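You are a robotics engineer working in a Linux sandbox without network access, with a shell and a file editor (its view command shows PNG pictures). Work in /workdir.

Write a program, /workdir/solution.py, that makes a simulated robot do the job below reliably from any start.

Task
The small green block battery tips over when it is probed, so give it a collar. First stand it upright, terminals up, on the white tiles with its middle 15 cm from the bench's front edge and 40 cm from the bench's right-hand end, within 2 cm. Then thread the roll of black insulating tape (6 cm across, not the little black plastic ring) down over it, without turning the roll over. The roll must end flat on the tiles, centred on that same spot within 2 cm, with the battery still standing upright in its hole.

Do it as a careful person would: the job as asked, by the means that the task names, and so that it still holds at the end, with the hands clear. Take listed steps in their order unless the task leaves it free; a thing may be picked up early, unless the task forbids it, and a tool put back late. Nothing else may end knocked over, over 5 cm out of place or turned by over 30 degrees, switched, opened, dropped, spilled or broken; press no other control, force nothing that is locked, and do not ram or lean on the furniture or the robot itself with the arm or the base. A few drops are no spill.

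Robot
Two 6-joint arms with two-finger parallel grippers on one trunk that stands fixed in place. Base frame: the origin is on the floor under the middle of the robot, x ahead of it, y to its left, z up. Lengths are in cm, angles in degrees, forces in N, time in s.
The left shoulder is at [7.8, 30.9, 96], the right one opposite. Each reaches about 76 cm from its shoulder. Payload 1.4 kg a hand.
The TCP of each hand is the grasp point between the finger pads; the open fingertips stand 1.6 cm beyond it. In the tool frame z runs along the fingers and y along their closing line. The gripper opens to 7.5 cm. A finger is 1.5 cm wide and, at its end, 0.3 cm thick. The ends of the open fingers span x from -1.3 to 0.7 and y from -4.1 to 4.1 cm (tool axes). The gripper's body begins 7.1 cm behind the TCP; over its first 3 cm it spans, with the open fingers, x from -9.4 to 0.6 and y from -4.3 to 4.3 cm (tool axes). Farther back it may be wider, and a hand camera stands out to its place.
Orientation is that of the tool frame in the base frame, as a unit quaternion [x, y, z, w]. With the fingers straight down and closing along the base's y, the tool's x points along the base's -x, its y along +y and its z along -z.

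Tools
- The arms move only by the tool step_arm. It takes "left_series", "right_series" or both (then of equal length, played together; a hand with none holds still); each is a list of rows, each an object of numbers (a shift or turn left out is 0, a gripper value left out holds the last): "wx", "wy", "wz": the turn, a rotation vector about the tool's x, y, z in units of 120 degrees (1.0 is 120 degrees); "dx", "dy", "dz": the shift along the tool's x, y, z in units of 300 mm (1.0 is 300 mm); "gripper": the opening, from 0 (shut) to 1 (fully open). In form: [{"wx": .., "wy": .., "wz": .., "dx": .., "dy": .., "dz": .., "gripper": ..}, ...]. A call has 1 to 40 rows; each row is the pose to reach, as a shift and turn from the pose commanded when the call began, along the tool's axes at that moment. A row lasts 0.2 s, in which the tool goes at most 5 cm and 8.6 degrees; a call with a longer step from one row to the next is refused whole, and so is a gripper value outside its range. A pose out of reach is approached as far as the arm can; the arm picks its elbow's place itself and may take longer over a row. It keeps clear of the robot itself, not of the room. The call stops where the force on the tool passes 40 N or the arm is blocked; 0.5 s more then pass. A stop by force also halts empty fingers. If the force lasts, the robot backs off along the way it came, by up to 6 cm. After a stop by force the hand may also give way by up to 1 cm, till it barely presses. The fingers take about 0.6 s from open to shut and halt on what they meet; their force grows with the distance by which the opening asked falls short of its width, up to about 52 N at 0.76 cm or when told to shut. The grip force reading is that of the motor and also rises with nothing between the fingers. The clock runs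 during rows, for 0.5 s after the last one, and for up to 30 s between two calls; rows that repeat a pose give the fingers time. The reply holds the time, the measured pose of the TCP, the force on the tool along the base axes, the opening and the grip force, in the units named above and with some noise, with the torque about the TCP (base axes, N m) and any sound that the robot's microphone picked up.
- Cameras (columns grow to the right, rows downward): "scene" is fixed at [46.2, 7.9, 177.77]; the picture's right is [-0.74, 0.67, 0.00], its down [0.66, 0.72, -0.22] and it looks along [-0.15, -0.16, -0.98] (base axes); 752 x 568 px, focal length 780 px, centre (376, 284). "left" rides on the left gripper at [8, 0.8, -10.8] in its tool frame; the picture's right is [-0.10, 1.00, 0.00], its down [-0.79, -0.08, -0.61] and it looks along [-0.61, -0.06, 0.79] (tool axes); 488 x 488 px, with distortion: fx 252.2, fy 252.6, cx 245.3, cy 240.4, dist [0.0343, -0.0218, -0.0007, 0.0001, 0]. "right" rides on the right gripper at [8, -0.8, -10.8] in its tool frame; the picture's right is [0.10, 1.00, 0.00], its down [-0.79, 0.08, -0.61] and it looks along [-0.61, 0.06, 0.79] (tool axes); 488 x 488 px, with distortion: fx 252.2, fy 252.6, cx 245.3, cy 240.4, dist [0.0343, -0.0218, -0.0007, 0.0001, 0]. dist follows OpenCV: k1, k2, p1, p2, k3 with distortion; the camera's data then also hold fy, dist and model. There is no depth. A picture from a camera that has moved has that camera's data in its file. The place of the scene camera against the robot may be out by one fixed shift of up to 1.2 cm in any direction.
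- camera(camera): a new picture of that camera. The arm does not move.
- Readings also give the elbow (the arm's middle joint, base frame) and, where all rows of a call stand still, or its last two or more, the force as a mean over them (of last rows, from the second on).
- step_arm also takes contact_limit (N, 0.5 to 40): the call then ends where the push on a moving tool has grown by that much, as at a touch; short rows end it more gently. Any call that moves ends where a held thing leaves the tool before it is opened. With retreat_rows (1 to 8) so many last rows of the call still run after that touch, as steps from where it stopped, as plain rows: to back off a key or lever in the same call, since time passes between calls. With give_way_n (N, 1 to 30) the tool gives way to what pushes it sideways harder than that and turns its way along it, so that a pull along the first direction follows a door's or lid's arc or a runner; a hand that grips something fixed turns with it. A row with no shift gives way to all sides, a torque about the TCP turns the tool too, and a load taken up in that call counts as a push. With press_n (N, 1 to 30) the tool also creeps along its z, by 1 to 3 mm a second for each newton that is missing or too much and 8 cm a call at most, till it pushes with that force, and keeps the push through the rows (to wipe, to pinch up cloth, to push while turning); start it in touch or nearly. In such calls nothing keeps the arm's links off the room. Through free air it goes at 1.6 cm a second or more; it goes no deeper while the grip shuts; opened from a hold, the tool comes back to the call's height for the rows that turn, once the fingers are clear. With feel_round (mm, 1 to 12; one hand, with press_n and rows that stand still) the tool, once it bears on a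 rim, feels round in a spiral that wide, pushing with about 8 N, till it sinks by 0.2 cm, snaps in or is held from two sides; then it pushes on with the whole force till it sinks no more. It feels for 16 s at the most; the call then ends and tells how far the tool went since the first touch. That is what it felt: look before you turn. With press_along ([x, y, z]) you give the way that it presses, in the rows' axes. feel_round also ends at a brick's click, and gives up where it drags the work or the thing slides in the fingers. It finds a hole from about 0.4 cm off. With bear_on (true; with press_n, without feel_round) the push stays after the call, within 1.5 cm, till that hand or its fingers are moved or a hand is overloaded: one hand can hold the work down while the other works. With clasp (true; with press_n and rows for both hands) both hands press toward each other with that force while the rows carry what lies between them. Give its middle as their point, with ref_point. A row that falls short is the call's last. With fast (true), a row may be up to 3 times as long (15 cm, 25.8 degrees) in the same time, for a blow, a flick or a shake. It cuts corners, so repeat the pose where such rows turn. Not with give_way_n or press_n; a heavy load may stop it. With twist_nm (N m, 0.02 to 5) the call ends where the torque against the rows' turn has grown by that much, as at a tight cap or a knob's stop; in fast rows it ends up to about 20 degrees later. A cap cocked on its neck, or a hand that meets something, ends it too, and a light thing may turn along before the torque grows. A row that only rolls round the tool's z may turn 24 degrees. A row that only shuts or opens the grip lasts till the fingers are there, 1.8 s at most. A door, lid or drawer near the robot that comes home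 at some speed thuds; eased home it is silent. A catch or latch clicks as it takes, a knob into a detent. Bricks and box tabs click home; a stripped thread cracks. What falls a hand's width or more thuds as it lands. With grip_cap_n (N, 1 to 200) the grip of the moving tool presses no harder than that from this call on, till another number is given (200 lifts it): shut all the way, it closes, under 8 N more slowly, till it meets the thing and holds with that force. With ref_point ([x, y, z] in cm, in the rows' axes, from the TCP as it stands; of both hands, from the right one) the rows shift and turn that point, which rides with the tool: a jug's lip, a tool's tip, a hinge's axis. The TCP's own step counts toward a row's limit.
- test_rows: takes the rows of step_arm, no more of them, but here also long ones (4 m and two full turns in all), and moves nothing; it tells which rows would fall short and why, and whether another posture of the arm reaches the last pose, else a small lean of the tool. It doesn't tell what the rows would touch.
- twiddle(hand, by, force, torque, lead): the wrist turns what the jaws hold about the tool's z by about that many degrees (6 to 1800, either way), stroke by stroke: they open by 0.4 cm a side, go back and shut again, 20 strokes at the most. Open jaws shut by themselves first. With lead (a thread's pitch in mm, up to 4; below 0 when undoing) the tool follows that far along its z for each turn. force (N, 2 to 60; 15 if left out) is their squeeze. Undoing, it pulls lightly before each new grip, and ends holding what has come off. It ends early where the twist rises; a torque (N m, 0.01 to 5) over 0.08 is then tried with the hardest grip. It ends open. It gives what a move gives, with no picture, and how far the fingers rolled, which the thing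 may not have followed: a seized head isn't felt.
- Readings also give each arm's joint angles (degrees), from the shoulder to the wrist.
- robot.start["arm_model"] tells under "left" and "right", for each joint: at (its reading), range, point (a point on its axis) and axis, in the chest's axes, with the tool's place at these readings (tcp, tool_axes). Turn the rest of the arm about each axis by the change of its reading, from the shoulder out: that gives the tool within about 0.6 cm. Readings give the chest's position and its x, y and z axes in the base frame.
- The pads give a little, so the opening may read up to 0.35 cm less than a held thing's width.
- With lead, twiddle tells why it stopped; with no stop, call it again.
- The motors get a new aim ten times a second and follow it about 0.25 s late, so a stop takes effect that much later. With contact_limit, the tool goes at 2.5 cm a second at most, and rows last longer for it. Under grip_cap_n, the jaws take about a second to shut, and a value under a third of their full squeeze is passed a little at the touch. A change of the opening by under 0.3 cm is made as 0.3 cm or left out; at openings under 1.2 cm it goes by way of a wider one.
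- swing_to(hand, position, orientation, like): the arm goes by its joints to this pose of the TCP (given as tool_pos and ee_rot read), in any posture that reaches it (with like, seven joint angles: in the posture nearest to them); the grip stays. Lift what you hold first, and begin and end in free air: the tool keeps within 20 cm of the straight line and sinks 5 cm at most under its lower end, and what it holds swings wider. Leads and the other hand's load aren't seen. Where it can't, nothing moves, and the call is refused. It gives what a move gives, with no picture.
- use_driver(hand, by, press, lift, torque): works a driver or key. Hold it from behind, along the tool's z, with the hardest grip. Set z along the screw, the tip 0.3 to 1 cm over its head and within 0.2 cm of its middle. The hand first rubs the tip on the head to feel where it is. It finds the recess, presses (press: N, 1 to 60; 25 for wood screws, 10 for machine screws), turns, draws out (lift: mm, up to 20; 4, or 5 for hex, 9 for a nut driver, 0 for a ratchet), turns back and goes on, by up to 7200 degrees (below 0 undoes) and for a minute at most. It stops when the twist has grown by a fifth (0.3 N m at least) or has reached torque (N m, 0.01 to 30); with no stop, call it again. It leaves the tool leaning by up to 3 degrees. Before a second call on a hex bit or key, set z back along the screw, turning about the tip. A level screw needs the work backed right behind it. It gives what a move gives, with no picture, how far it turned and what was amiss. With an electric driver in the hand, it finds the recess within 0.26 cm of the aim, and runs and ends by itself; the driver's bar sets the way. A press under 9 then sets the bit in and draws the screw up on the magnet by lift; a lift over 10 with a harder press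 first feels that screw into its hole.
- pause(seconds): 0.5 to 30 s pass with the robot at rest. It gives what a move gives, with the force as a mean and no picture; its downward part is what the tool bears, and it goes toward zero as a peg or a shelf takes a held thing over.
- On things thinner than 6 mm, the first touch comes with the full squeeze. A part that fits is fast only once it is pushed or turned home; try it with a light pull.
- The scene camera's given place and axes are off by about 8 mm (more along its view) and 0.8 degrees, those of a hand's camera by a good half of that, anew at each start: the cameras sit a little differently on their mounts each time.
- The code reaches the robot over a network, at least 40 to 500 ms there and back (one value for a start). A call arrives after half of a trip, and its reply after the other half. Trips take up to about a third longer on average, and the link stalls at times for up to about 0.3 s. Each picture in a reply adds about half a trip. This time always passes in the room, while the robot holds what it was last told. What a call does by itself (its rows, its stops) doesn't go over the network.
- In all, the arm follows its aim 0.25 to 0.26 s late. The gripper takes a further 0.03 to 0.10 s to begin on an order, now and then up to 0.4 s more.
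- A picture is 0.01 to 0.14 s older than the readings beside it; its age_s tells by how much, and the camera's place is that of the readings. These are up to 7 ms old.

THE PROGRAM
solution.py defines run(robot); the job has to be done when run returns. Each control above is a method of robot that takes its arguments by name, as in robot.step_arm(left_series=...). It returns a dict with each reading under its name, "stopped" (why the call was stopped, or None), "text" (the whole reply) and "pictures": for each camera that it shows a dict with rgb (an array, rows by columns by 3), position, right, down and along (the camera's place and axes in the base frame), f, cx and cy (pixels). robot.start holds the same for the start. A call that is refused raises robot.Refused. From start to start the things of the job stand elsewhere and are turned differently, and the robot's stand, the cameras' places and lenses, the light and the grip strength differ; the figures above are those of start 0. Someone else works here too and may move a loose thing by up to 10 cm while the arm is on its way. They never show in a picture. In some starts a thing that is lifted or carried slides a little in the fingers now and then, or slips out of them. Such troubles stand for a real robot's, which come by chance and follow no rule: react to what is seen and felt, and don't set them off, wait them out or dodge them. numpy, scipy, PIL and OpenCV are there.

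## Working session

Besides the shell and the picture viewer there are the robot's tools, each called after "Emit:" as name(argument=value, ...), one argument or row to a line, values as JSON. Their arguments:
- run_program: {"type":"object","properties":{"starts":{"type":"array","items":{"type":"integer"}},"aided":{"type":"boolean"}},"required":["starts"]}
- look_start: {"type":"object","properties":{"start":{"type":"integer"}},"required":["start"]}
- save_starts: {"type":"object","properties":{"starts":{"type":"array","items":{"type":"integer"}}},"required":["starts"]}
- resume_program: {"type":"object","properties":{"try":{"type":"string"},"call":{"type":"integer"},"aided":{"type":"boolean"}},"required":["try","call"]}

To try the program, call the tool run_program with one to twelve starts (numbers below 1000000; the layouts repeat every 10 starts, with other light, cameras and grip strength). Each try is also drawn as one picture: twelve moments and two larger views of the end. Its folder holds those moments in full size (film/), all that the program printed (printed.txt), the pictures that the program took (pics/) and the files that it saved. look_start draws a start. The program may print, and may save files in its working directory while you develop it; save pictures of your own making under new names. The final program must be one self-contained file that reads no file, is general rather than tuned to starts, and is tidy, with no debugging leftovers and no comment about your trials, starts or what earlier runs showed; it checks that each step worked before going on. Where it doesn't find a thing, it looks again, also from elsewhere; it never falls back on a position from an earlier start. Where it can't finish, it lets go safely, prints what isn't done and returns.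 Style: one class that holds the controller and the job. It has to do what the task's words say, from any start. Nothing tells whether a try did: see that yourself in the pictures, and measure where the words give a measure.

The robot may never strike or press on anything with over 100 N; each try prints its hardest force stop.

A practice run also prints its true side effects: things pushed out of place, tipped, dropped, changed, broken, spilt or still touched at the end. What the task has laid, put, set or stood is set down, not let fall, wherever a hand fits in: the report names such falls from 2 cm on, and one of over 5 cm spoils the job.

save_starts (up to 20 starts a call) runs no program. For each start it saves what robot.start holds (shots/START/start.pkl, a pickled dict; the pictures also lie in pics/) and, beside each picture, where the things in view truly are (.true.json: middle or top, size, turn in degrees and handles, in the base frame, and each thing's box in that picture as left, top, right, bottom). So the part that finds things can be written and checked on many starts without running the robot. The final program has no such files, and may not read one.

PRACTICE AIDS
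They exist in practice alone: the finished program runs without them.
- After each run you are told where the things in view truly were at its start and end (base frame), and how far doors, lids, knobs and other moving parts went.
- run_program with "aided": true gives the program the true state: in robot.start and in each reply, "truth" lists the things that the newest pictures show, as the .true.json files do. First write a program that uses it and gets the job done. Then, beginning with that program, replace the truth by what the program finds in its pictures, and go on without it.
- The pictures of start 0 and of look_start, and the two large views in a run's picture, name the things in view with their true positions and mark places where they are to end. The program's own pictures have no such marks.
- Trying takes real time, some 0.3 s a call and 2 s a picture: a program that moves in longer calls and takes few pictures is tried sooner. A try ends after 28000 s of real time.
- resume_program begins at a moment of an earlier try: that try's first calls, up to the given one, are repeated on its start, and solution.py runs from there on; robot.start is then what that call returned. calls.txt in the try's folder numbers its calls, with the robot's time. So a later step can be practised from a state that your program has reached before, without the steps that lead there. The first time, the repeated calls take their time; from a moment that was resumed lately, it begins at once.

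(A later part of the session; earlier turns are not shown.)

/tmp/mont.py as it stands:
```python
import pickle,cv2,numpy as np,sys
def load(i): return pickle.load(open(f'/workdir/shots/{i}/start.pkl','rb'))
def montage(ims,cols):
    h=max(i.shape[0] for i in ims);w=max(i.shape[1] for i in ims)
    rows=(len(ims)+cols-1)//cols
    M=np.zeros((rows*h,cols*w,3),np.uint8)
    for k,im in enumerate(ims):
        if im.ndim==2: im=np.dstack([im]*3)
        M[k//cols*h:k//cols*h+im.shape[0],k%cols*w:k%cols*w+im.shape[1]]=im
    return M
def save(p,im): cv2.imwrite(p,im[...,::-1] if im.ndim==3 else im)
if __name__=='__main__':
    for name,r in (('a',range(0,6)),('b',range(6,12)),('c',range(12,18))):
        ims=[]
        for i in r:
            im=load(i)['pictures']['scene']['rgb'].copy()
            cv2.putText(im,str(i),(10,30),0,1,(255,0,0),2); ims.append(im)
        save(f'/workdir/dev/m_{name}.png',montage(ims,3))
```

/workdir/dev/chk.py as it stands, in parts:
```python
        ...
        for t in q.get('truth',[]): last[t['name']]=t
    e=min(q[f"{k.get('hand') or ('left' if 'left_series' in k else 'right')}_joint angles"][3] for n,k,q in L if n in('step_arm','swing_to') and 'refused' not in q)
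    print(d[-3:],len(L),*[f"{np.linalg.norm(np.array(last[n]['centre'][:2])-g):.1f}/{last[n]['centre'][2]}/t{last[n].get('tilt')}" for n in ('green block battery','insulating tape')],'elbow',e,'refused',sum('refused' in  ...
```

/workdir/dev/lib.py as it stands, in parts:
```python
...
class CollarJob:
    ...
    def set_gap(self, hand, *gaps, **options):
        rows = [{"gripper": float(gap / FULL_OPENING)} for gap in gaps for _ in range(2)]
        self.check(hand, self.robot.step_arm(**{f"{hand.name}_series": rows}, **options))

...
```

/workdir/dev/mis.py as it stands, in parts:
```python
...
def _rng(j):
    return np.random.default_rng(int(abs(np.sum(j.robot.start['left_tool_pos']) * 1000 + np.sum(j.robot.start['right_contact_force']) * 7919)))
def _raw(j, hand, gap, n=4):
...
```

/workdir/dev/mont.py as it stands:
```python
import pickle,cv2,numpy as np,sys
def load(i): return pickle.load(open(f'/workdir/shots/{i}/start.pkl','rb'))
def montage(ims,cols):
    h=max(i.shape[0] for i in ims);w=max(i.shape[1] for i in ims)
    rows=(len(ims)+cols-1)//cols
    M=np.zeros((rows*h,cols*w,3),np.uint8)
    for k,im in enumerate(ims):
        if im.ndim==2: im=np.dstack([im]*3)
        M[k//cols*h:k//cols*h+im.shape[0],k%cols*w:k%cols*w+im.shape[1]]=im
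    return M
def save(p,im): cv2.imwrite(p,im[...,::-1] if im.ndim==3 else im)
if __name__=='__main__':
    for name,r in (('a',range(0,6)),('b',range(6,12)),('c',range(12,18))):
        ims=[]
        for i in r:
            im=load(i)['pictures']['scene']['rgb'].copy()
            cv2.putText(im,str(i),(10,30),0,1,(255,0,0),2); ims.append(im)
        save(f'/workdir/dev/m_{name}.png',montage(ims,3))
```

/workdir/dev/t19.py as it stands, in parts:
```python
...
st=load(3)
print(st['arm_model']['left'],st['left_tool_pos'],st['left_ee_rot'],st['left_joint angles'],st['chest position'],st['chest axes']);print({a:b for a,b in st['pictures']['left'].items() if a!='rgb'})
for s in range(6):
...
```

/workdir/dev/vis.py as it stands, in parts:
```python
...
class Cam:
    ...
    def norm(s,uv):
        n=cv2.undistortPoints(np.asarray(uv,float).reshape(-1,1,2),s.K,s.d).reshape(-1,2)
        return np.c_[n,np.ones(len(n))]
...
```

Emit:
run_program(
  starts=[1040,1041,1042,1043,1044,1045,1046,1047,1048,1049,1050,1051],
)

```text
start 1040: the program ran to its end; ended at 185 s after 76 calls; force stops 0; side effects: none; picture: runs/029_start1040/film.png
truly, at the start (base frame, cm): green block battery middle [45.4, 1.9, 82.0], turned 59.0 degrees; tiled bench top [83.8, 35.5, 79.6], turned -90.0 degrees; insulating tape middle [43.2, -19.6, 80.5], turned -95.0 degrees; black test lead middle [68.8, -20.8, 79.9]; black plastic ring middle [56.6, 7.4, 80.0], turned -90.0 degrees; blue test lead middle [71.5, -21.3, 79.9]
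truly, at the end (base frame, cm): green block battery middle [54.9, 0.9, 82.0], turned 60.0 degrees; tiled bench top [83.8, 35.5, 79.6], turned -90.0 degrees; insulating tape middle [55.0, 1.0, 80.5], turned -96.0 degrees
truly, parts that move: multimeter range dial turns from -120 (shut) to 80 (open) degrees: 0 at the start, 0 to 0 on the way, 0 at the end; multimeter zero knob turns from -90 (shut) to 90 (open) degrees: -60 at the start, -60 to -60 on the way, -60 at the end
Done: the battery stands on its spot, with the roll flat around it.

start 1041: the program ran to its end; ended at 147 s after 76 calls; force stops 0; side effects: none; picture: runs/029_start1041/film.png
truly, at the start (base frame, cm): green block battery middle [43.3, 22.8, 82.0], turned -79.0 degrees; tiled bench top [78.8, 30.5, 79.6], turned -90.0 degrees; insulating tape middle [56.6, 4.9, 80.5], turned 99.0 degrees; black plastic ring middle [51.6, 29.6, 80.0], turned -90.0 degrees; black test probe middle [63.3, 5.1, 80.2], turned 91.0 degrees
truly, at the end (base frame, cm): green block battery middle [49.8, -4.0, 82.0], turned -121.0 degrees; tiled bench top [78.8, 30.5, 79.6], turned -90.0 degrees; insulating tape middle [50.0, -4.1, 80.5], turned 99.0 degrees; black plastic ring middle [51.6, 29.6, 80.0], turned -90.0 degrees; black test lead middle [63.8, -25.8, 79.9]; blue test lead middle [66.5, -26.3, 79.9]
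truly, parts that move: multimeter range dial turns from -120 (shut) to 80 (open) degrees: 0 at the start, 0 to 0 on the way, 0 at the end; multimeter zero knob turns from -90 (shut) to 90 (open) degrees: -60 at the start, -60 to -60 on the way, -60 at the end
Done: the battery stands on its spot, with the roll flat around it.

start 1042: the program ran to its end; ended at 159 s after 81 calls; force stops 0; side effects: none; picture: runs/029_start1042/film.png
truly, at the start (base frame, cm): green block battery middle [40.5, 6.6, 82.0], turned -177.0 degrees; insulating tape middle [34.3, -8.2, 80.5], turned -59.0 degrees; black plastic ring middle [40.4, 12.0, 80.0], turned -90.0 degrees; black test probe middle [58.3, 0.1, 80.2], turned 91.0 degrees; black test lead middle [58.8, -30.8, 79.9]; soldering iron cord middle [62.3, 45.3, 80.5]; red test probe middle [61.9, -1.4, 80.2], turned 87.0 degrees; blue test lead middle [61.5, -31.3, 79.9]; blue rag middle [67.9, 43.0, 81.0], its own corners [[71.0, 49.2, 79.7], [79.5, 37.4, 81.7], [69.2, 40.5, 83.4], [57.6, 53.6, 80.0]], 27% lying open
truly, at the end (base frame, cm): green block battery middle [44.7, -9.3, 82.0], turned 151.0 degrees; tiled bench top [73.8, 25.5, 79.6], turned -90.0 degrees; insulating tape middle [44.8, -9.3, 80.5], turned -57.0 degrees; black plastic ring middle [40.4, 12.0, 80.0], turned -90.0 degrees; black test lead middle [58.8, -30.8, 79.9]; blue test lead middle [61.5, -31.3, 79.9]; soldering iron cord middle [62.3, 45.3, 80.5]; blue rag middle [67.9, 43.0, 81.0], its own corners [[71.0, 49.2, 79.7], [79.5, 37.4, 81.7], [69.2, 40.5, 83.4], [57.6, 53.6, 80.0]], 27% lying open
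truly, parts that move: multimeter range dial turns from -120 (shut) to 80 (open) degrees: 0 at the start, 0 to 0 on the way, 0 at the end; multimeter zero knob turns from -90 (shut) to 90 (open) degrees: -60 at the start, -60 to -60 on the way, -60 at the end
Setback: the roll of tape is no longer as it was.
Done: the battery stands on its spot, with the roll flat around it.

start 1043: the program ran to its end; ended at 137 s after 73 calls; force stops 0; side effects: none; picture: runs/029_start1043/film.png
truly, at the start (base frame, cm): green block battery middle [42.6, 25.2, 82.0], turned -49.0 degrees; tiled bench top [83.8, 35.5, 79.6], turned -90.0 degrees; insulating tape middle [53.0, -13.5, 80.5], turned 96.0 degrees; black plastic ring middle [49.8, 22.0, 80.0], turned -90.0 degrees
truly, at the end (base frame, cm): green block battery middle [54.6, 0.8, 82.0], turned -45.0 degrees; tiled bench top [83.8, 35.5, 79.6], turned -90.0 degrees; insulating tape middle [54.5, 0.8, 80.5], turned 96.0 degrees; black plastic ring middle [49.8, 22.0, 80.0], turned -90.0 degrees
truly, parts that move: multimeter range dial turns from -120 (shut) to 80 (open) degrees: 0 at the start, 0 to 0 on the way, 0 at the end; multimeter zero knob turns from -90 (shut) to 90 (open) degrees: -60 at the start, -60 to -60 on the way, -60 at the end; desoldering pump plunger slides from 0 (shut) to 85 (open) mm: -0 at the start, -0 to -0 on the way, -0 at the end
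Done: the battery stands on its spot, with the roll flat around it.

start 1044: the program ran to its end; ended at 143 s after 74 calls; force stops 0; side effects: none; picture: runs/029_start1044/film.png
truly, at the start (base frame, cm): green block battery middle [51.9, 15.5, 82.0], turned -53.0 degrees; tiled bench top [83.8, 25.5, 79.6], turned -90.0 degrees; insulating tape middle [46.6, -4.1, 80.5], turned -74.0 degrees; black plastic ring middle [56.6, 22.6, 80.0], turned -90.0 degrees
truly, at the end (base frame, cm): green block battery middle [54.9, -9.4, 82.0], turned -60.0 degrees; tiled bench top [83.8, 25.5, 79.6], turned -90.0 degrees; insulating tape middle [55.0, -9.4, 80.5], turned -74.0 degrees; black plastic ring middle [56.6, 22.6, 80.0], turned -90.0 degrees
truly, parts that move: multimeter range dial turns from -120 (shut) to 80 (open) degrees: 0 at the start, 0 to 0 on the way, 0 at the end
Done: the battery stands on its spot, with the roll flat around it.

start 1045: the program ran to its end; ended at 139 s after 73 calls; force stops 0; side effects: none; picture: runs/029_start1045/film.png
truly, at the start (base frame, cm): green block battery middle [51.4, 10.5, 82.0], turned -84.0 degrees; tiled bench top [78.8, 25.5, 79.6], turned -90.0 degrees; insulating tape middle [45.2, 6.8, 80.5], turned 72.0 degrees; black plastic ring middle [51.6, 30.3, 80.0], turned -90.0 degrees; black test probe middle [63.3, 0.1, 80.2], turned 91.0 degrees
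truly, at the end (base frame, cm): green block battery middle [49.9, -9.3, 82.0], turned -120.0 degrees; tiled bench top [78.8, 25.5, 79.6], turned -90.0 degrees; insulating tape middle [50.0, -9.4, 80.5], turned 72.0 degrees; black plastic ring middle [51.6, 30.3, 80.0], turned -90.0 degrees; black test lead middle [63.8, -30.8, 79.9]; blue test lead middle [66.5, -31.3, 79.9]; soldering iron cord middle [67.3, 45.3, 80.5]
truly, parts that move: multimeter range dial turns from -120 (shut) to 80 (open) degrees: 0 at the start, 0 to 0 on the way, 0 at the end; multimeter zero knob turns from -90 (shut) to 90 (open) degrees: -60 at the start, -60 to -60 on the way, -60 at the end
Done: the battery stands on its spot, with the roll flat around it.

start 1046: the program ran to its end; ended at 188 s after 93 calls; force stops 0; side effects: none; picture: runs/029_start1046/film.png
truly, at the start (base frame, cm): green block battery middle [45.4, 27.3, 82.0], turned -85.0 degrees; insulating tape middle [41.7, 9.0, 80.5], turned 104.0 degrees; black plastic ring middle [51.6, 31.7, 80.0], turned -90.0 degrees; black test probe middle [63.3, 5.1, 80.2], turned 91.0 degrees
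truly, at the end (base frame, cm): green block battery middle [49.7, -4.2, 82.0], turned -106.0 degrees; tiled bench top [78.8, 30.5, 79.6], turned -90.0 degrees; insulating tape middle [49.9, -4.1, 80.5], turned 98.0 degrees; black plastic ring middle [51.6, 31.7, 80.0], turned -90.0 degrees; black test lead middle [63.8, -25.8, 79.9]; blue test lead middle [66.5, -26.3, 79.9]
truly, parts that move: multimeter range dial turns from -120 (shut) to 80 (open) degrees: 0 at the start, 0 to 0 on the way, 0 at the end; multimeter zero knob turns from -90 (shut) to 90 (open) degrees: -60 at the start, -60 to -60 on the way, -60 at the end
Setback: the roll of tape has slipped out of the fingers.
Done: the battery stands on its spot, with the roll flat around it.

start 1047: the program ran to its end; ended at 175 s after 82 calls; force stops 0; side effects: none; picture: runs/029_start1047/film.png
truly, at the start (base frame, cm): green block battery middle [56.0, 4.5, 82.0], turned 17.0 degrees; tiled bench top [78.8, 35.5, 79.6], turned -90.0 degrees; insulating tape middle [54.6, -11.6, 80.5], turned 153.0 degrees; black plastic ring middle [51.6, 16.0, 80.0], turned -90.0 degrees; black test lead middle [63.8, -20.8, 79.9]; black test probe middle [63.3, 10.1, 80.2], turned 91.0 degrees; blue test lead middle [66.5, -21.3, 79.9]; red test probe middle [66.9, 8.6, 80.2], turned 87.0 degrees
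truly, at the end (base frame, cm): green block battery middle [50.1, 0.7, 82.0], turned 32.0 degrees; insulating tape middle [50.1, 0.9, 80.5], turned 153.0 degrees; black plastic ring middle [51.6, 16.0, 80.0], turned -90.0 degrees; black test lead middle [63.8, -20.8, 79.9]
truly, parts that move: multimeter range dial turns from -120 (shut) to 80 (open) degrees: 0 at the start, 0 to 0 on the way, 0 at the end; multimeter zero knob turns from -90 (shut) to 90 (open) degrees: -60 at the start, -60 to -60 on the way, -60 at the end; multimeter needle turns from -3 (shut) to 96 (open) degrees: -0 at the start, -0 to -0 on the way, -0 at the end; desoldering pump plunger slides from 0 (shut) to 85 (open) mm: -0 at the start, -0 to -0 on the way, -0 at the end
Done: the battery stands on its spot, with the roll flat around it.

start 1048: the program ran to its end; ended at 116 s after 66 calls; force stops 0; side effects: none; picture: runs/029_start1048/film.png
truly, at the start (base frame, cm): green block battery middle [32.9, 2.8, 82.0], turned -7.0 degrees; tiled bench top [73.8, 30.5, 79.6], turned -90.0 degrees; insulating tape middle [39.6, -11.1, 80.5], turned 120.0 degrees; black test lead middle [58.8, -25.8, 79.9]; black plastic ring middle [51.4, 17.0, 80.0], turned -90.0 degrees; blue test lead middle [61.5, -26.3, 79.9]; black test probe middle [58.3, 5.1, 80.2], turned 91.0 degrees; red test probe middle [61.9, 3.6, 80.2], turned 87.0 degrees; multimeter range dial middle [71.3, -35.3, 83.8], turned to 0.0 degrees (shut -120.0, open 80.0)
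truly, at the end (base frame, cm): green block battery middle [45.1, -4.0, 82.0], turned -16.0 degrees; tiled bench top [73.8, 30.5, 79.6], turned -90.0 degrees; insulating tape middle [45.0, -4.0, 80.5], turned 120.0 degrees; black plastic ring middle [51.4, 17.0, 80.0], turned -90.0 degrees; black test lead middle [58.8, -25.8, 79.9]; blue test lead middle [61.5, -26.3, 79.9]; soldering iron cord middle [62.3, 50.3, 80.5]
truly, parts that move: multimeter range dial turns from -120 (shut) to 80 (open) degrees: 0 at the start, 0 to 0 on the way, 0 at the end; multimeter zero knob turns from -90 (shut) to 90 (open) degrees: -60 at the start, -60 to -60 on the way, -60 at the end
Done: the battery stands on its spot, with the roll flat around it.

start 1049: the program ran to its end; ended at 352 s after 188 calls; force stops 0; side effects: none; picture: runs/029_start1049/film.png
truly, at the start (base frame, cm): green block battery middle [45.2, 32.5, 82.0], turned 127.0 degrees; insulating tape middle [44.2, 9.0, 80.5], turned 102.0 degrees; black plastic ring middle [51.6, 36.5, 80.0], turned -90.0 degrees; black test probe middle [63.3, 10.1, 80.2], turned 91.0 degrees
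truly, at the end (base frame, cm): green block battery middle [49.6, 0.9, 82.0], turned 149.0 degrees; tiled bench top [78.8, 35.5, 79.6], turned -90.0 degrees; insulating tape middle [49.8, 0.8, 80.5], turned 103.0 degrees; black plastic ring middle [51.6, 36.5, 80.0], turned -90.0 degrees; black test lead middle [63.8, -20.8, 79.9]
truly, parts that move: multimeter range dial turns from -120 (shut) to 80 (open) degrees: 0 at the start, 0 to 0 on the way, 0 at the end; multimeter zero knob turns from -90 (shut) to 90 (open) degrees: -60 at the start, -60 to -60 on the way, -60 at the end
Setback: the roll does not go over the battery.
Setback: the roll does not go over the battery.
Done: the battery stands on its spot, with the roll flat around it.

start 1050: the program ran to its end; ended at 172 s after 87 calls; force stops 0; side effects: none; picture: runs/029_start1050/film.png
truly, at the start (base frame, cm): green block battery middle [45.4, 1.9, 82.0], turned 59.0 degrees; tiled bench top [83.8, 35.5, 79.6], turned -90.0 degrees; insulating tape middle [43.2, -19.6, 80.5], turned -95.0 degrees; black plastic ring middle [56.6, 7.4, 80.0], turned -90.0 degrees; black test lead middle [68.8, -20.8, 79.9]
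truly, at the end (base frame, cm): green block battery middle [54.6, 1.0, 82.0], turned 59.0 degrees; tiled bench top [83.8, 35.5, 79.6], turned -90.0 degrees; insulating tape middle [54.7, 1.0, 80.5], turned -85.0 degrees
truly, parts that move: multimeter range dial turns from -120 (shut) to 80 (open) degrees: 0 at the start, 0 to 0 on the way, 0 at the end; multimeter zero knob turns from -90 (shut) to 90 (open) degrees: -60 at the start, -60 to -60 on the way, -60 at the end
Setback: the roll of tape is no longer as it was.
Done: the battery stands on its spot, with the roll flat around it.

start 1051: the program ran to its end; ended at 158 s after 79 calls; force stops 0; side effects: none; picture: runs/029_start1051/film.png
truly, at the start (base frame, cm): green block battery middle [43.3, 22.8, 82.0], turned -79.0 degrees; insulating tape middle [56.6, 4.9, 80.5], turned 99.0 degrees; black plastic ring middle [51.6, 29.6, 80.0], turned -90.0 degrees; black test probe middle [63.3, 5.1, 80.2], turned 91.0 degrees
truly, at the end (base frame, cm): green block battery middle [50.0, -4.1, 82.0], turned -120.0 degrees; tiled bench top [78.8, 30.5, 79.6], turned -90.0 degrees; insulating tape middle [50.2, -4.3, 80.5], turned 99.0 degrees; black plastic ring middle [51.6, 29.6, 80.0], turned -90.0 degrees; black test lead middle [63.8, -25.8, 79.9]; blue test lead middle [66.5, -26.3, 79.9]
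truly, parts that move: multimeter range dial turns from -120 (shut) to 80 (open) degrees: 0 at the start, 0 to 0 on the way, 0 at the end; multimeter zero knob turns from -90 (shut) to 90 (open) degrees: -60 at the start, -60 to -60 on the way, -60 at the end
Done: the battery stands on its spot, with the roll flat around it.
```

```bash
cd /workdir/dev; cut -c1-200 ../runs/029_start1049/trace.txt | grep -v settle | sed -n 8,90p
```

```text
[29] look l n3 d0.44/0.6 B held [0.21 0.33 3.52] t0.5 in[-0.07 -0.04  1.19] R [-5.55  8.11  0.95] t0 y-0
[31] look l n3 d0.09/0.1 B held [-0.07  0.13  2.7 ] t0.5 in[-0.09 -0.04  1.22] R [-5.52  8.12  0.93] t0 y0
[33] look l n2 d0.01/0.1 B held [-0.1   0.03  2.13] t0.2 in[-0.06 -0.04  1.16] R [-5.53  8.13  0.92] t0 y0
[37] look l n5 d0.15/0.1 B [-0.23  0.08  2.26] t0 y150 R [-5.53  8.13  0.92] t0 y0
[40] look l n4 d0.07/0.1 B [-0.24  0.08  2.27] t0 y150 R [-5.56  8.09  0.97] t0 y0
[43] look l n3 d0.05/0.1 B [-0.26  0.08  2.27] t0 y150 R [-5.55  8.08  0.95] t0 y0
[45] look l n3 d0.07/0.1 B [-0.24  0.06  2.27] t0 y150 R [-5.56  8.09  0.97] t0 y0
[48] look l n3 d0.06/0.1 B [-0.24  0.06  2.27] t0 y150 R held [-5.66  8.04  2.3 ] t0.5 in[-0.03 -0.01  1.15]
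[48] pick left roll of tape h-30 l20 gap 5.95
[49] carry miss [-0.1   0.02  0.13]
[50] look l n3 d0.13/0.1 B [-0.26  0.07  2.27] t0 y150 R held [-0.39 -0.01  6.83] t0.4 in[-0.03 -0.02  1.15]
[51] look l n3 d0.01/0.0 B [-0.26  0.07  2.27] t0 y150 R held [-0.39 -0.01  6.83] t0.3 in[-0.03 -0.02  1.15]
[53] look l n3 d0.02/0.1 B [-0.23  0.09  2.27] t0 y150 R held [-0.33  0.1   5.81] t0.2 in[-0.03 -0.02  1.15]
[58] look l n3 d0.08/0.1 B [-0.25  0.08  2.27] t0 y150 R held [-0.31  0.19  5.9 ] t0.3 in[-0.03 -0.02  1.16]
[63] look l n3 d0.01/0.1 B [-0.25  0.07  2.27] t0 y150 R held [-0.2   0.15  5.86] t0.2 in[-0.03 -0.02  1.15]
[67] look l n3 d0.01/0.0 B [-0.26  0.07  2.27] t0 y150 R held [-0.28  0.07  6.05] t0.1 in[-0.03 -0.02  1.15]
[69] look l n2 d0.07/0.1 B [-0.29  0.07  2.26] t0 y150 R held [-0.06 -0.11  5.48] t0.6 in[-0.03 -0.02  1.16]
[71] look l n3 d0.11/0.1 B [-0.25  0.07  2.26] t0 y150 R held [-0.27  0.03  5.71] t0.2 in[-0.03 -0.02  1.15]
[73] look l n3 d0.11/0.1 B [-0.23  0.06  2.26] t0 y150 R held [-0.   -0.12  5.49] t0.7 in[-0.03 -0.02  1.16]
[78] look l n3 d0.08/0.1 B [-0.23  0.06  2.27] t0 y150 R held [-0.28  0.2   5.76] t0.2 in[-0.03 -0.02  1.15]
[80] look l n2 d0.02/0.1 B [-0.26  0.05  2.26] t0 y150 R held [-0.23  0.07  5.91] t0.1 in[-0.03 -0.02  1.16]
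[82] look l n3 d0.10/0.1 B [-0.23  0.04  2.26] t0 y150 R held [-0.06 -0.1   5.5 ] t0.7 in[-0.03 -0.02  1.15]
[84] look l n3 d0.02/0.0 B [-0.23  0.05  2.27] t0 y150 R held [-0.2  -0.02  6.  ] t0.1 in[-0.03 -0.02  1.15]
[86] look l n3 d0.03/0.1 B [-0.22  0.03  2.26] t0 y150 R held [-0.07 -0.12  5.49] t0.5 in[-0.03 -0.02  1.16]
[87] carry miss [ 0.08 -0.14  1.46]
[88] look l n3 d0.04/0.1 B [-0.22  0.03  2.26] t0 y150 R held [-6.9   7.09  2.44] t0.4 in[-0.03 -0.01  1.15]
[90] look l n3 d0.05/0.1 B [-0.22  0.03  2.26] t0 y150 R held [-6.9   7.1   1.91] t0.4 in[-0.03 -0.01  1.15]
[92] look l n3 d0.03/0.1 B [-0.22  0.03  2.26] t0 y150 R held [-6.91  7.14  1.06] t0.4 in[-0.02 -0.01  1.15]
[96] look l n4 d0.06/0.1 B [-0.19  0.03  2.26] t0 y150 R [-6.94  7.19  0.96] t0 y-1
[99] look l n4 d0.04/0.1 B [-0.2   0.04  2.27] t0 y150 R [-6.94  7.18  0.95] t0 y-1
[103] look l n3 d0.03/0.1 B [-0.18  0.01  2.27] t0 y150 R [-6.94  7.18  0.97] t0 y-1
[108] look l n3 d0.05/0.0 B [-0.18  0.01  2.27] t0 y150 R [-6.94  7.18  0.96] t0 y-1
[112] look l n3 d0.04/0.1 B [-0.18  0.01  2.27] t0 y150 R held [-6.66  7.2   2.27] t0.3 in[ 0.07 -0.01  1.17]
[112] pick left roll of tape h-30 l20 gap 5.95
[113] carry miss [ 0.05 -0.02  0.03]
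[114] look l n3 d0.05/0.1 B [-0.21  0.02  2.27] t0 y149 R held [-0.13 -0.03  6.77] t0.1 in[ 0.07 -0.01  1.17]
[115] look l n3 d0.00/0.0 B [-0.21  0.01  2.26] t0 y150 R held [-0.12 -0.04  6.77] t0.1 in[ 0.07 -0.01  1.17]
[120] look l n3 d0.10/0.1 B [-0.17  0.05  2.27] t0 y150 R held [-0.19  0.    5.7 ] t0.1 in[ 0.06 -0.01  1.17]
[122] look l n3 d0.12/0.1 B [-0.18  0.02  2.27] t0 y150 R held [-0.05 -0.07  5.47] t0.6 in[ 0.06 -0.01  1.17]
[126] look l n3 d0.03/0.1 B [-0.17  0.    2.27] t0 y150 R held [-0.25  0.07  5.98] t0.4 in[ 0.06 -0.01  1.17]
[128] look l n3 d0.06/0.1 B [-0.17  0.01  2.27] t0 y150 R held [-0.15 -0.05  5.88] t0.2 in[ 0.06 -0.01  1.17]
[130] look l n3 d0.09/0.1 B [-0.16  0.    2.27] t0 y150 R held [-0.   -0.14  5.49] t0.6 in[ 0.06 -0.01  1.17]
[135] look l n3 d0.11/0.1 B [-0.17 -0.    2.27] t0 y150 R held [-0.11 -0.02  5.65] t0.2 in[ 0.06 -0.01  1.17]
[137] look l n3 d0.07/0.1 B [-0.15  0.01  2.26] t0 y151 R held [ 0.04 -0.32  5.5 ] t0.8 in[ 0.06 -0.01  1.17]
[139] look l n3 d0.05/0.1 B [-0.15 -0.01  2.27] t0 y150 R held [-0.15 -0.03  5.84] t0.1 in[ 0.07 -0.01  1.17]
[141] look l n3 d0.10/0.1 B [-0.16 -0.    2.27] t0 y150 R held [ 0.16 -0.15  5.51] t0.6 in[ 0.07 -0.01  1.17]
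[142] carry miss [ 0.24 -0.01  1.41]
[143] look l n3 d0.08/0.2 B [-0.16 -0.    2.27] t0 y150 R held [-6.71  7.24  2.39] t0.3 in[ 0.07 -0.01  1.17]
[145] look l n3 d0.07/0.1 B [-0.16 -0.    2.27] t0 y150 R held [-6.79  7.14  1.89] t0.7 in[ 0.07 -0.01  1.17]
[147] look l n3 d0.04/0.1 B [-0.16 -0.    2.27] t0 y150 R held [-6.88  7.18  0.99] t0.4 in[ 0.07 -0.01  1.17]
[151] look l n4 d0.17/0.1 B [-0.13  0.01  2.26] t0 y150 R [-6.89  7.19  0.97] t0 y-1
[154] look l n4 d0.05/0.1 B [-0.11 -0.    2.27] t0 y150 R [-6.89  7.19  0.96] t0 y-1
[157] look l n3 d0.06/0.1 B [-0.14  0.02  2.27] t0 y151 R [-6.88  7.17  0.95] t0 y-1
[159] look l n3 d0.02/0.0 B [-0.14  0.02  2.27] t0 y151 R [-6.87  7.16  0.94] t0 y-1
[162] look l n3 d0.06/0.1 B [-0.14  0.02  2.27] t0 y151 R held [-7.07  7.44  2.06] t0.2 in[ 0.2  -0.01  1.2 ]
[162] pick left roll of tape h-30 l20 gap 5.95
[163] carry miss [-0.13 -0.02 -0.11]
[164] look l n3 d0.10/0.2 B [-0.12  0.01  2.27] t0 y150 R held [-0.32 -0.06  6.6 ] t0.6 in[ 0.2  -0.01  1.2 ]
[166] look l n3 d0.07/0.0 B [-0.11 -0.    2.26] t0 y150 R held [-0.27 -0.13  6.6 ] t0.3 in[ 0.2  -0.01  1.21]
[171] look l n3 d0.07/0.1 B [-0.12 -0.    2.27] t0 y150 R held [-0.05  0.04  5.98] t0.2 in[ 0.2  -0.01  1.2 ]
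[173] look l n3 d0.06/0.1 B [-0.12 -0.    2.27] t0 y150 R held [-0.25 -0.04  4.63] t0.2 in[ 0.2  -0.01  1.2 ]
[175] look l n3 d0.05/0.1 B [-0.12 -0.    2.27] t0 y150 R held [-0.26 -0.04  3.45] t0.2 in[ 0.2  -0.01  1.2 ]
[180] look l n2 d0.08/0.1 B [-0.12 -0.    2.27] t0 y150 R held [-0.11  0.01  1.91] t0.3 in[ 0.21 -0.01  1.19]
[182] look l n2 d0.09/0.1 B [-0.12 -0.    2.27] t0 y150 R held [ 0.03 -0.07  0.98] t0.0 in[ 0.2  -0.01  1.2 ]
[186] look l n4 d0.11/0.1 B [-0.12 -0.    2.27] t0 y150 R [ 0.02 -0.06  0.96] t0 y-1
[187] look l n4 d0.01/0.0 B [ 0.02 -0.07  2.28] t0 y150 R [ 0.02 -0.07  0.96] t0 y-1
```

```bash
cd /workdir/dev; python - <<'E'
from mont import *
from PIL import Image
import pickle
L=pickle.load(open('/workdir/runs/029_start1049/log.pkl','rb'))
print(L[66][0], L[66][2].keys())
ims=[]
import glob,os
fs=sorted(glob.glob('/workdir/runs/029_start1049/pics/*left.png'))
cams=[i for i,(n,k,r) in enumerate(L) if n=='camera' and k['camera']=='left']
print(len(fs),len(cams))
m=dict(zip(cams,fs[1:]))
for n in (50,67,69,71,73,171,173,175):
    im=np.array(Image.open(m[n-1]).convert('RGB'))[80:320,125:365].copy()
    im=cv2.resize(im,None,fx=1.7,fy=1.7,interpolation=cv2.INTER_CUBIC)
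    cv2.putText(im,str(n),(5,25),0,.8,(255,0,255),2);ims.append(im)
save('m_b.png',montage(ims,4))
for i in list(range(63,74))+list(range(168,175)):
    n,k,r=L[i]
    if n=='step_arm': print(i+1,len(k['left_series']),r['left_tool_pos'],r['left_contact_force'],r['left_joint angles'])
E
```

```text
camera dict_keys(['stopped', 'text', 'taken', 'pictures'])
64 63
64 9 [48.86, 1.05, 86.87] [-4.4, 3.1, -1.0] [33.7, 49.4, 0.0, 59.7, 49.9, 90.5, 5.5]
65 8 [48.86, 1.06, 86.77] [1.5, 0.1, -1.3] [33.8, 49.3, 0.0, 60.1, 49.5, 90.6, 5.5]
66 5 [48.91, 1.03, 86.94] [-0.6, 1.4, -3.1] [33.8, 49.3, 0.0, 59.8, 49.7, 90.6, 5.5]
68 12 [49.09, 0.83, 86.28] [2.3, -2.0, 2.7] [33.8, 49.5, 0.0, 60.8, 47.7, 90.6, 5.5]
70 9 [48.94, 1.03, 86.61] [3.0, -0.3, -1.5] [33.8, 49.3, 0.0, 60.5, 48.8, 90.9, 5.7]
72 12 [49.29, 1.03, 86.28] [4.0, -3.1, 4.5] [33.6, 49.5, 0.0, 60.9, 47.6, 90.8, 5.7]
74 9 [49.04, 1.31, 86.7] [-8.6, 5.9, -2.1] [33.4, 49.4, 0.0, 60.0, 49.5, 90.6, 5.5]
169 8 [49.31, 0.83, 87.13] [4.3, -2.2, -0.6] [33.7, 50.6, 0.0, 56.8, 51.3, 90.5, 5.5]
170 6 [49.28, 0.88, 87.01] [5.9, -4.4, 0.9] [33.6, 50.6, 0.0, 57.1, 51.1, 90.5, 5.5]
172 13 [49.03, 0.77, 85.6] [-1.3, 1.8, 1.2] [33.8, 50.4, 0.0, 60.7, 47.5, 90.3, 5.8]
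174 9 [49.14, 0.88, 84.39] [-0.3, 0.7, 0.7] [33.7, 51.1, 0.0, 62.2, 45.5, 90.4, 5.7]
```

View /workdir/dev/m_b.png

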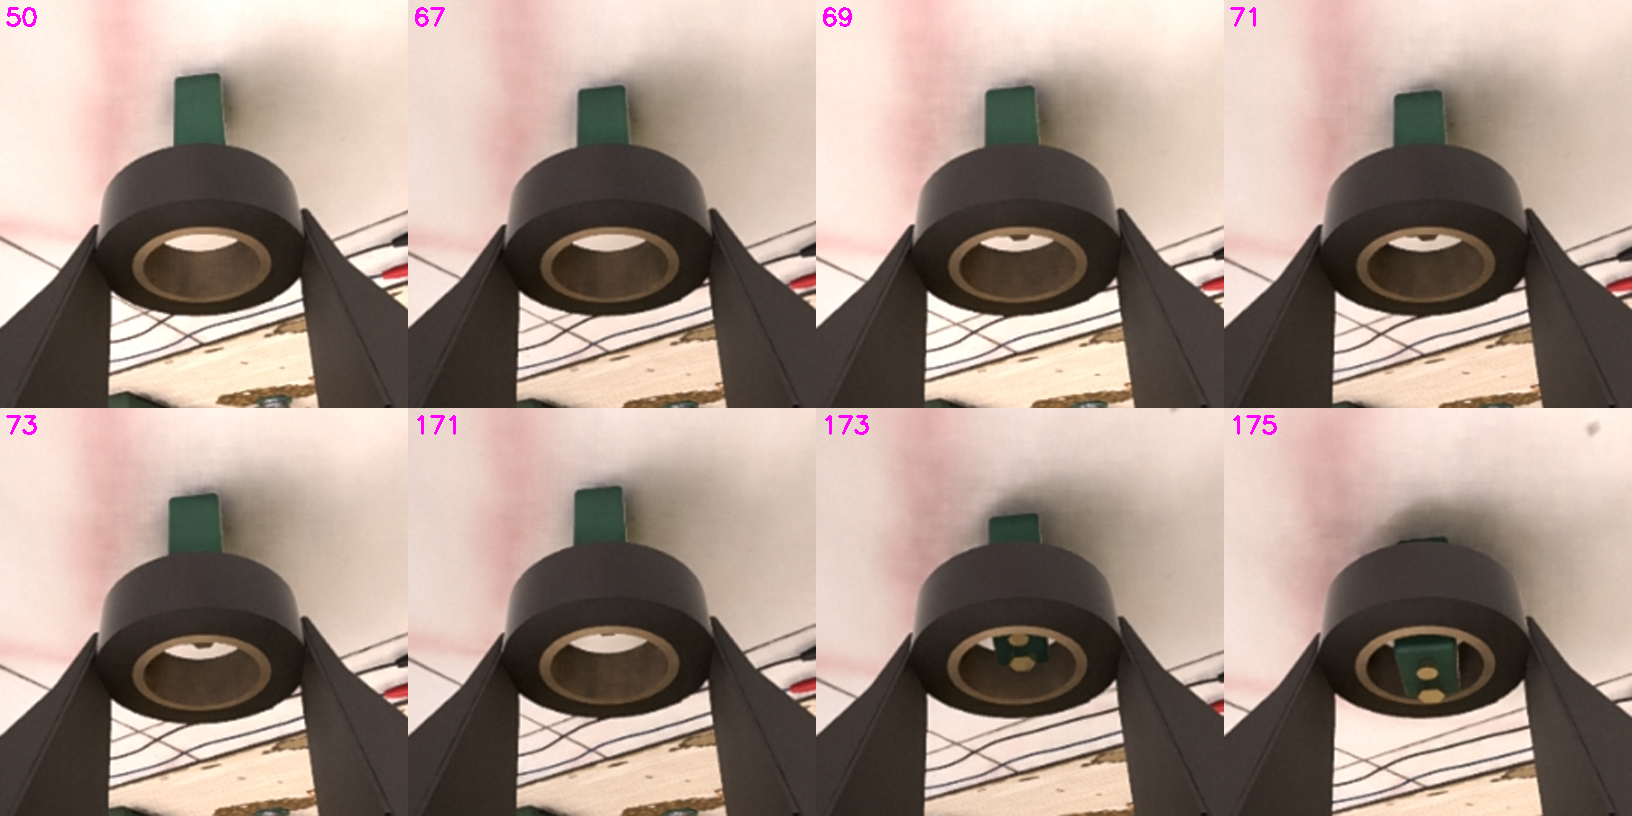

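Emit:
run_program(
  starts=[1049],
  aided=true,
)

```text
start 1049: the program ran to its end; ended at 166 s after 84 calls; force stops 0; side effects: none; picture: runs/030_start1049/film.png
truly, at the start (base frame, cm): green block battery middle [45.2, 32.5, 82.0], turned 127.0 degrees; insulating tape middle [44.2, 9.0, 80.5], turned 102.0 degrees; black plastic ring middle [51.6, 36.5, 80.0], turned -90.0 degrees; black test probe middle [63.3, 10.1, 80.2], turned 91.0 degrees
truly, at the end (base frame, cm): green block battery middle [49.4, 1.1, 82.0], turned 150.0 degrees; insulating tape middle [49.6, 1.2, 80.5], turned 112.0 degrees; black plastic ring middle [51.6, 36.5, 80.0], turned -90.0 degrees; black test lead middle [63.8, -20.8, 79.9]
truly, parts that move: multimeter range dial turns from -120 (shut) to 80 (open) degrees: 0 at the start, 0 to 0 on the way, 0 at the end; multimeter zero knob turns from -90 (shut) to 90 (open) degrees: -60 at the start, -60 to -60 on the way, -60 at the end
Setback: the roll of tape is no longer as it was.
Done: the battery stands on its spot, with the roll flat around it.
```

```bash
cd /workdir/dev; cat > t57.py <<'E'
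# all descents of the roll onto the battery: estimated and true offsets (outward, side)
import re,glob,pickle,os,sys
import numpy as np
from scipy.spatial.transform import Rotation as Ro
np.set_printoptions(precision=2,suppress=True,linewidth=200,floatmode='fixed')
rows=[]
for d in sorted(glob.glob('/workdir/runs/0*_start*')):
    if not os.path.exists(d+'/trace.txt') or not os.path.exists(d+'/log.pkl') or int(os.path.basename(d)[:3])<int(sys.argv[1]): continue
    T=open(d+'/trace.txt').read().splitlines();L=pickle.load(open(d+'/log.pkl','rb'))
    seq=[]
    for l in T:
        m=re.match(r'\[(\d+)\] look (.) .* B \[(.*?)\] t\d+ y(-?\d+) R held \[(.*?)\] t([\d.]+)',l)
        if ' look ' in l and not m: seq.append(None)
        if not m: continue
        i=int(m[1])-1;b=np.array(m[3].split(),float);r=np.array(m[5].split(),float)
        if np.linalg.norm((r-b)[:2])>1: seq.append(None);continue
        h='left' if m[2]=='l' else 'right'
        k=max(j for j in range(i) if L[j][0]=='step_arm');R=Ro.from_quat(L[k][2][h+'_ee_rot']).as_matrix()
        s=R[:2,1]/np.linalg.norm(R[:2,1]);o=np.array([s[1],-s[0]]);A=np.array([o,s])
        tr={t['name'][0]:np.array(t['centre']) for t in L[i][2].get('truth') or [] if t['name'] in('green block battery','insulating tape')}
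        true=A@(tr['i']-tr['g'])[:2] if len(tr)==2 else np.full(2,np.nan)
        ang=(int(m[4])-np.degrees(np.arctan2(o[1],o[0]))+90)%180-90
        seq.append((i,r[2],A@(r-b)[:2],true,ang,L[k][2][h+'_joint angles'][3],len(L[k][1].get(h+'_series',[])),h[0],k==i-1 and (i<2 or L[i-2][0]=='camera')))
    for a,b in zip(seq,seq[1:]):
        if a and b and 5.6<a[1]<6.3 and b[1]<5.56 and b[8]:
            rows.append((os.path.basename(d),a,b))
for d,a,b in rows:
    if b[1]>5.2 or len(sys.argv)>2: print(d,a[0]+1,a[7],'z %.2f>%.2f'%(a[1],b[1]),'est',a[2],b[2],'true',a[3],b[3],'ang %.0f elbow %.0f'%(a[4],a[5]))
ok=[(a,b) for d,a,b in rows if b[1]<5.2]
print(len(rows),'descents',len(ok),'in')
D=np.array([b[2]-a[2] for a,b in ok]);print('drift',D.mean(0),D.std(0))
E=np.array([a[3]-a[2] for d,a,b in rows]);E=E[~np.isnan(E[:,0])];print('true-est',len(E),E.mean(0),E.std(0))
for lo,hi in((0,20),(20,50),(50,91)): print(lo,hi,sum(lo<=abs(a[4])<hi for d,a,b in rows),sum(lo<=abs(a[4])<hi and b[1]>5.2 for d,a,b in rows))
E
python t57.py 8; python - <<'E'
import pickle
L=pickle.load(open('/workdir/runs/030_start1049/log.pkl','rb'))
print([r['truth'] for n,k,r in L if r.get('truth')][-5][:2])
E
```

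```text
009_start219 62 l z 5.82>5.46 est [-0.07  0.07] [0.19 0.07] true [nan nan] [nan nan] ang -17 elbow 56
011_start316 86 l z 5.88>5.46 est [-0.03 -0.06] [ 0.21 -0.15] true [0.00 0.00] [ 0.10 -0.18] ang -76 elbow 59
012_start429 61 l z 6.04>5.47 est [0.03 0.05] [ 0.22 -0.14] true [0.00 0.00] [ 0.18 -0.13] ang -16 elbow 56
014_start466 72 r z 5.88>5.48 est [ 0.02 -0.03] [0.18 0.10] true [ 0.09 -0.05] [0.19 0.12] ang 45 elbow 61
014_start466 84 r z 5.88>5.49 est [ 0.04 -0.03] [ 0.20 -0.09] true [ 0.09 -0.05] [ 0.26 -0.15] ang 45 elbow 62
015_start470 72 r z 5.84>5.49 est [0.06 0.07] [0.28 0.01] true [0.05 0.09] [0.27 0.08] ang 31 elbow 50
016_start490 60 r z 5.84>5.54 est [ 0.00 -0.06] [ 0.36 -0.09] true [ 0.09 -0.05] [ 0.40 -0.11] ang 31 elbow 68
027_start519 73 l z 5.96>5.46 est [-0.04  0.02] [0.16 0.07] true [-0.05  0.09] [0.18 0.09] ang -17 elbow 55
029_start1049 67 l z 6.05>5.48 est [-0.02 -0.01] [ 0.29 -0.05] true [nan nan] [nan nan] ang -2 elbow 60
029_start1049 71 l z 5.71>5.49 est [ 0.00 -0.04] [ 0.29 -0.05] true [nan nan] [nan nan] ang -2 elbow 60
029_start1049 80 l z 5.91>5.50 est [0.02 0.03] [ 0.22 -0.04] true [nan nan] [nan nan] ang -2 elbow 60
029_start1049 84 l z 6.00>5.49 est [ 0.06 -0.05] [ 0.20 -0.06] true [nan nan] [nan nan] ang -1 elbow 60
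029_start1049 120 l z 5.70>5.47 est [ 0.01 -0.05] [ 0.16 -0.02] true [nan nan] [nan nan] ang -2 elbow 58
029_start1049 128 l z 5.88>5.49 est [ 0.05 -0.04] [ 0.21 -0.05] true [nan nan] [nan nan] ang -1 elbow 58
029_start1049 135 l z 5.65>5.50 est [0.06 0.01] [ 0.32 -0.20] true [nan nan] [nan nan] ang -2 elbow 59
029_start1049 139 l z 5.84>5.51 est [ 0.01 -0.02] [0.35 0.02] true [nan nan] [nan nan] ang -2 elbow 58
127 descents 111 in
drift [-0.01 -0.02] [0.09 0.08]
true-est 87 [ 0.01 -0.01] [0.06 0.04]
0 20 33 11
20 50 52 4
50 91 42 1
[{'name': 'green block battery', 'centre': [49.4, 1.1, 82.0], 'size': [2.6, 1.8, 4.8], 'yaw': 150.0, 'tilt': 0, 'foot_top_z': [79.6, 84.4]}, {'name': 'insulating tape', 'centre': [49.6, 1.2, 80.5], 'size': [6.2, 6.2, 1.9], 'yaw': 112.0, 'tilt': 0, 'foot_top_z': [79.6, 81.5]}]
```

```bash
cd /workdir/dev; cat >> t57.py <<'E'
for lo,hi in((0,25),(25,55),(55,91)):
    S=np.array([[a[2][0],b[2][0],b[1]>5.2] for d,a,b in rows if lo<=abs(a[4])<hi])
    print('ang',lo,hi,'start(ok)',np.percentile(S[S[:,2]==0,0],[0,25,50,75,100]),'end(ok)',np.percentile(S[S[:,2]==0,1],[0,10,25,50,75,90,100]),'start(caught)',np.sort(S[S[:,2]==1,0]))
E
python t57.py 8 | tail -3; grep -n -A14 "def centre_at" p2.py | head -40; grep -E "settle|look" ../runs/029_start1049/trace.txt | sed -n 22,50p | cut -c1-130
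```

```text
ang 0 25 start(ok) [-0.08 -0.03 -0.01  0.01  0.08] end(ok) [-0.24 -0.10 -0.07 -0.04  0.01  0.07  0.16] start(caught) [-0.07 -0.04 -0.02  0.00  0.01  0.01  0.02  0.03  0.05  0.06  0.06]
ang 25 55 start(ok) [-0.16 -0.04 -0.01  0.02  0.06] end(ok) [-0.18 -0.12 -0.07 -0.02  0.04  0.07  0.15] start(caught) [0.00 0.02 0.04 0.06]
ang 55 91 start(ok) [-0.09 -0.04 -0.00  0.03  0.07] end(ok) [-0.20 -0.08 -0.05 -0.00  0.04  0.09  0.16] start(caught) [-0.03]
174:        def centre_at(height, tolerance):
175-            for _ in range(4):
176-                self.settle(hand, goal_at(height), 0.7 * tolerance, 0.2, pace=0.3)
177-                self.look(hand)
178-                miss = difference(hand.pose, goal_at(height))
179-                if np.hypot(*miss[3:5]) < tolerance and abs(miss[5]) < 0.3:
180-                    return
181-
182-        heading = self.best_placing(hand, UP, battery_foot(), threading=True).heading
183-        top = 2 * BATTERY_HALF[2]
184-        self.carry(hand, goal_at(top + 1.3))
185-        self.look(hand)
186-        centre_at(top + 1.2, 0.25)
187-        for _ in range(4):
188-            centre_at(top + 0.4, 0.09)
[51] look l n3 d0.01/0.0 B [-0.26  0.07  2.27] t0 y150 R held [-0.39 -0.01  6.83] t0.3 in[-0.03 -0.02  1.15]
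[52] settle miss [-0.06  0.01 -0.08] 0.2
[53] look l n3 d0.02/0.1 B [-0.23  0.09  2.27] t0 y150 R held [-0.33  0.1   5.81] t0.2 in[-0.03 -0.02  1.15]
[57] settle miss [-0.06  0.12  0.08] 0.2
[58] look l n3 d0.08/0.1 B [-0.25  0.08  2.27] t0 y150 R held [-0.31  0.19  5.9 ] t0.3 in[-0.03 -0.02  1.16]
[62] settle miss [ 0.06  0.07 -0.04] 0.3
[63] look l n3 d0.01/0.1 B [-0.25  0.07  2.27] t0 y150 R held [-0.2   0.15  5.86] t0.2 in[-0.03 -0.02  1.15]
[66] settle miss [-0.03 -0.01  0.14] 0.2
[67] look l n3 d0.01/0.0 B [-0.26  0.07  2.27] t0 y150 R held [-0.28  0.07  6.05] t0.1 in[-0.03 -0.02  1.15]
[69] look l n2 d0.07/0.1 B [-0.29  0.07  2.26] t0 y150 R held [-0.06 -0.11  5.48] t0.6 in[-0.03 -0.02  1.16]
[70] settle miss [ 0.05  0.02 -0.1 ] 0.3
[71] look l n3 d0.11/0.1 B [-0.25  0.07  2.26] t0 y150 R held [-0.27  0.03  5.71] t0.2 in[-0.03 -0.02  1.15]
[73] look l n3 d0.11/0.1 B [-0.23  0.06  2.26] t0 y150 R held [-0.   -0.12  5.49] t0.7 in[-0.03 -0.02  1.16]
[77] settle miss [-0.03  0.1  -0.05] 0.2
[78] look l n3 d0.08/0.1 B [-0.23  0.06  2.27] t0 y150 R held [-0.28  0.2   5.76] t0.2 in[-0.03 -0.02  1.15]
[79] settle miss [-0.01  0.    0.04] 0.2
[80] look l n2 d0.02/0.1 B [-0.26  0.05  2.26] t0 y150 R held [-0.23  0.07  5.91] t0.1 in[-0.03 -0.02  1.16]
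[82] look l n3 d0.10/0.1 B [-0.23  0.04  2.26] t0 y150 R held [-0.06 -0.1   5.5 ] t0.7 in[-0.03 -0.02  1.15]
[83] settle miss [ 0.05 -0.05  0.12] 0.3
[84] look l n3 d0.02/0.0 B [-0.23  0.05  2.27] t0 y150 R held [-0.2  -0.02  6.  ] t0.1 in[-0.03 -0.02  1.15]
[86] look l n3 d0.03/0.1 B [-0.22  0.03  2.26] t0 y150 R held [-0.07 -0.12  5.49] t0.5 in[-0.03 -0.02  1.16]
[88] look l n3 d0.04/0.1 B [-0.22  0.03  2.26] t0 y150 R held [-6.9   7.09  2.44] t0.4 in[-0.03 -0.01  1.15]
[89] settle miss [ 0.05 -0.09  0.23] 0.3
[90] look l n3 d0.05/0.1 B [-0.22  0.03  2.26] t0 y150 R held [-6.9   7.1   1.91] t0.4 in[-0.03 -0.01  1.15]
[92] look l n3 d0.03/0.1 B [-0.22  0.03  2.26] t0 y150 R held [-6.91  7.14  1.06] t0.4 in[-0.02 -0.01  1.15]
[96] look l n4 d0.06/0.1 B [-0.19  0.03  2.26] t0 y150 R [-6.94  7.19  0.96] t0 y-1
[99] look l n4 d0.04/0.1 B [-0.2   0.04  2.27] t0 y150 R [-6.94  7.18  0.95] t0 y-1
[102] settle miss [-0.16  0.07 -0.15] 0.1
[103] look l n3 d0.03/0.1 B [-0.18  0.01  2.27] t0 y150 R [-6.94  7.18  0.97] t0 y-1
```

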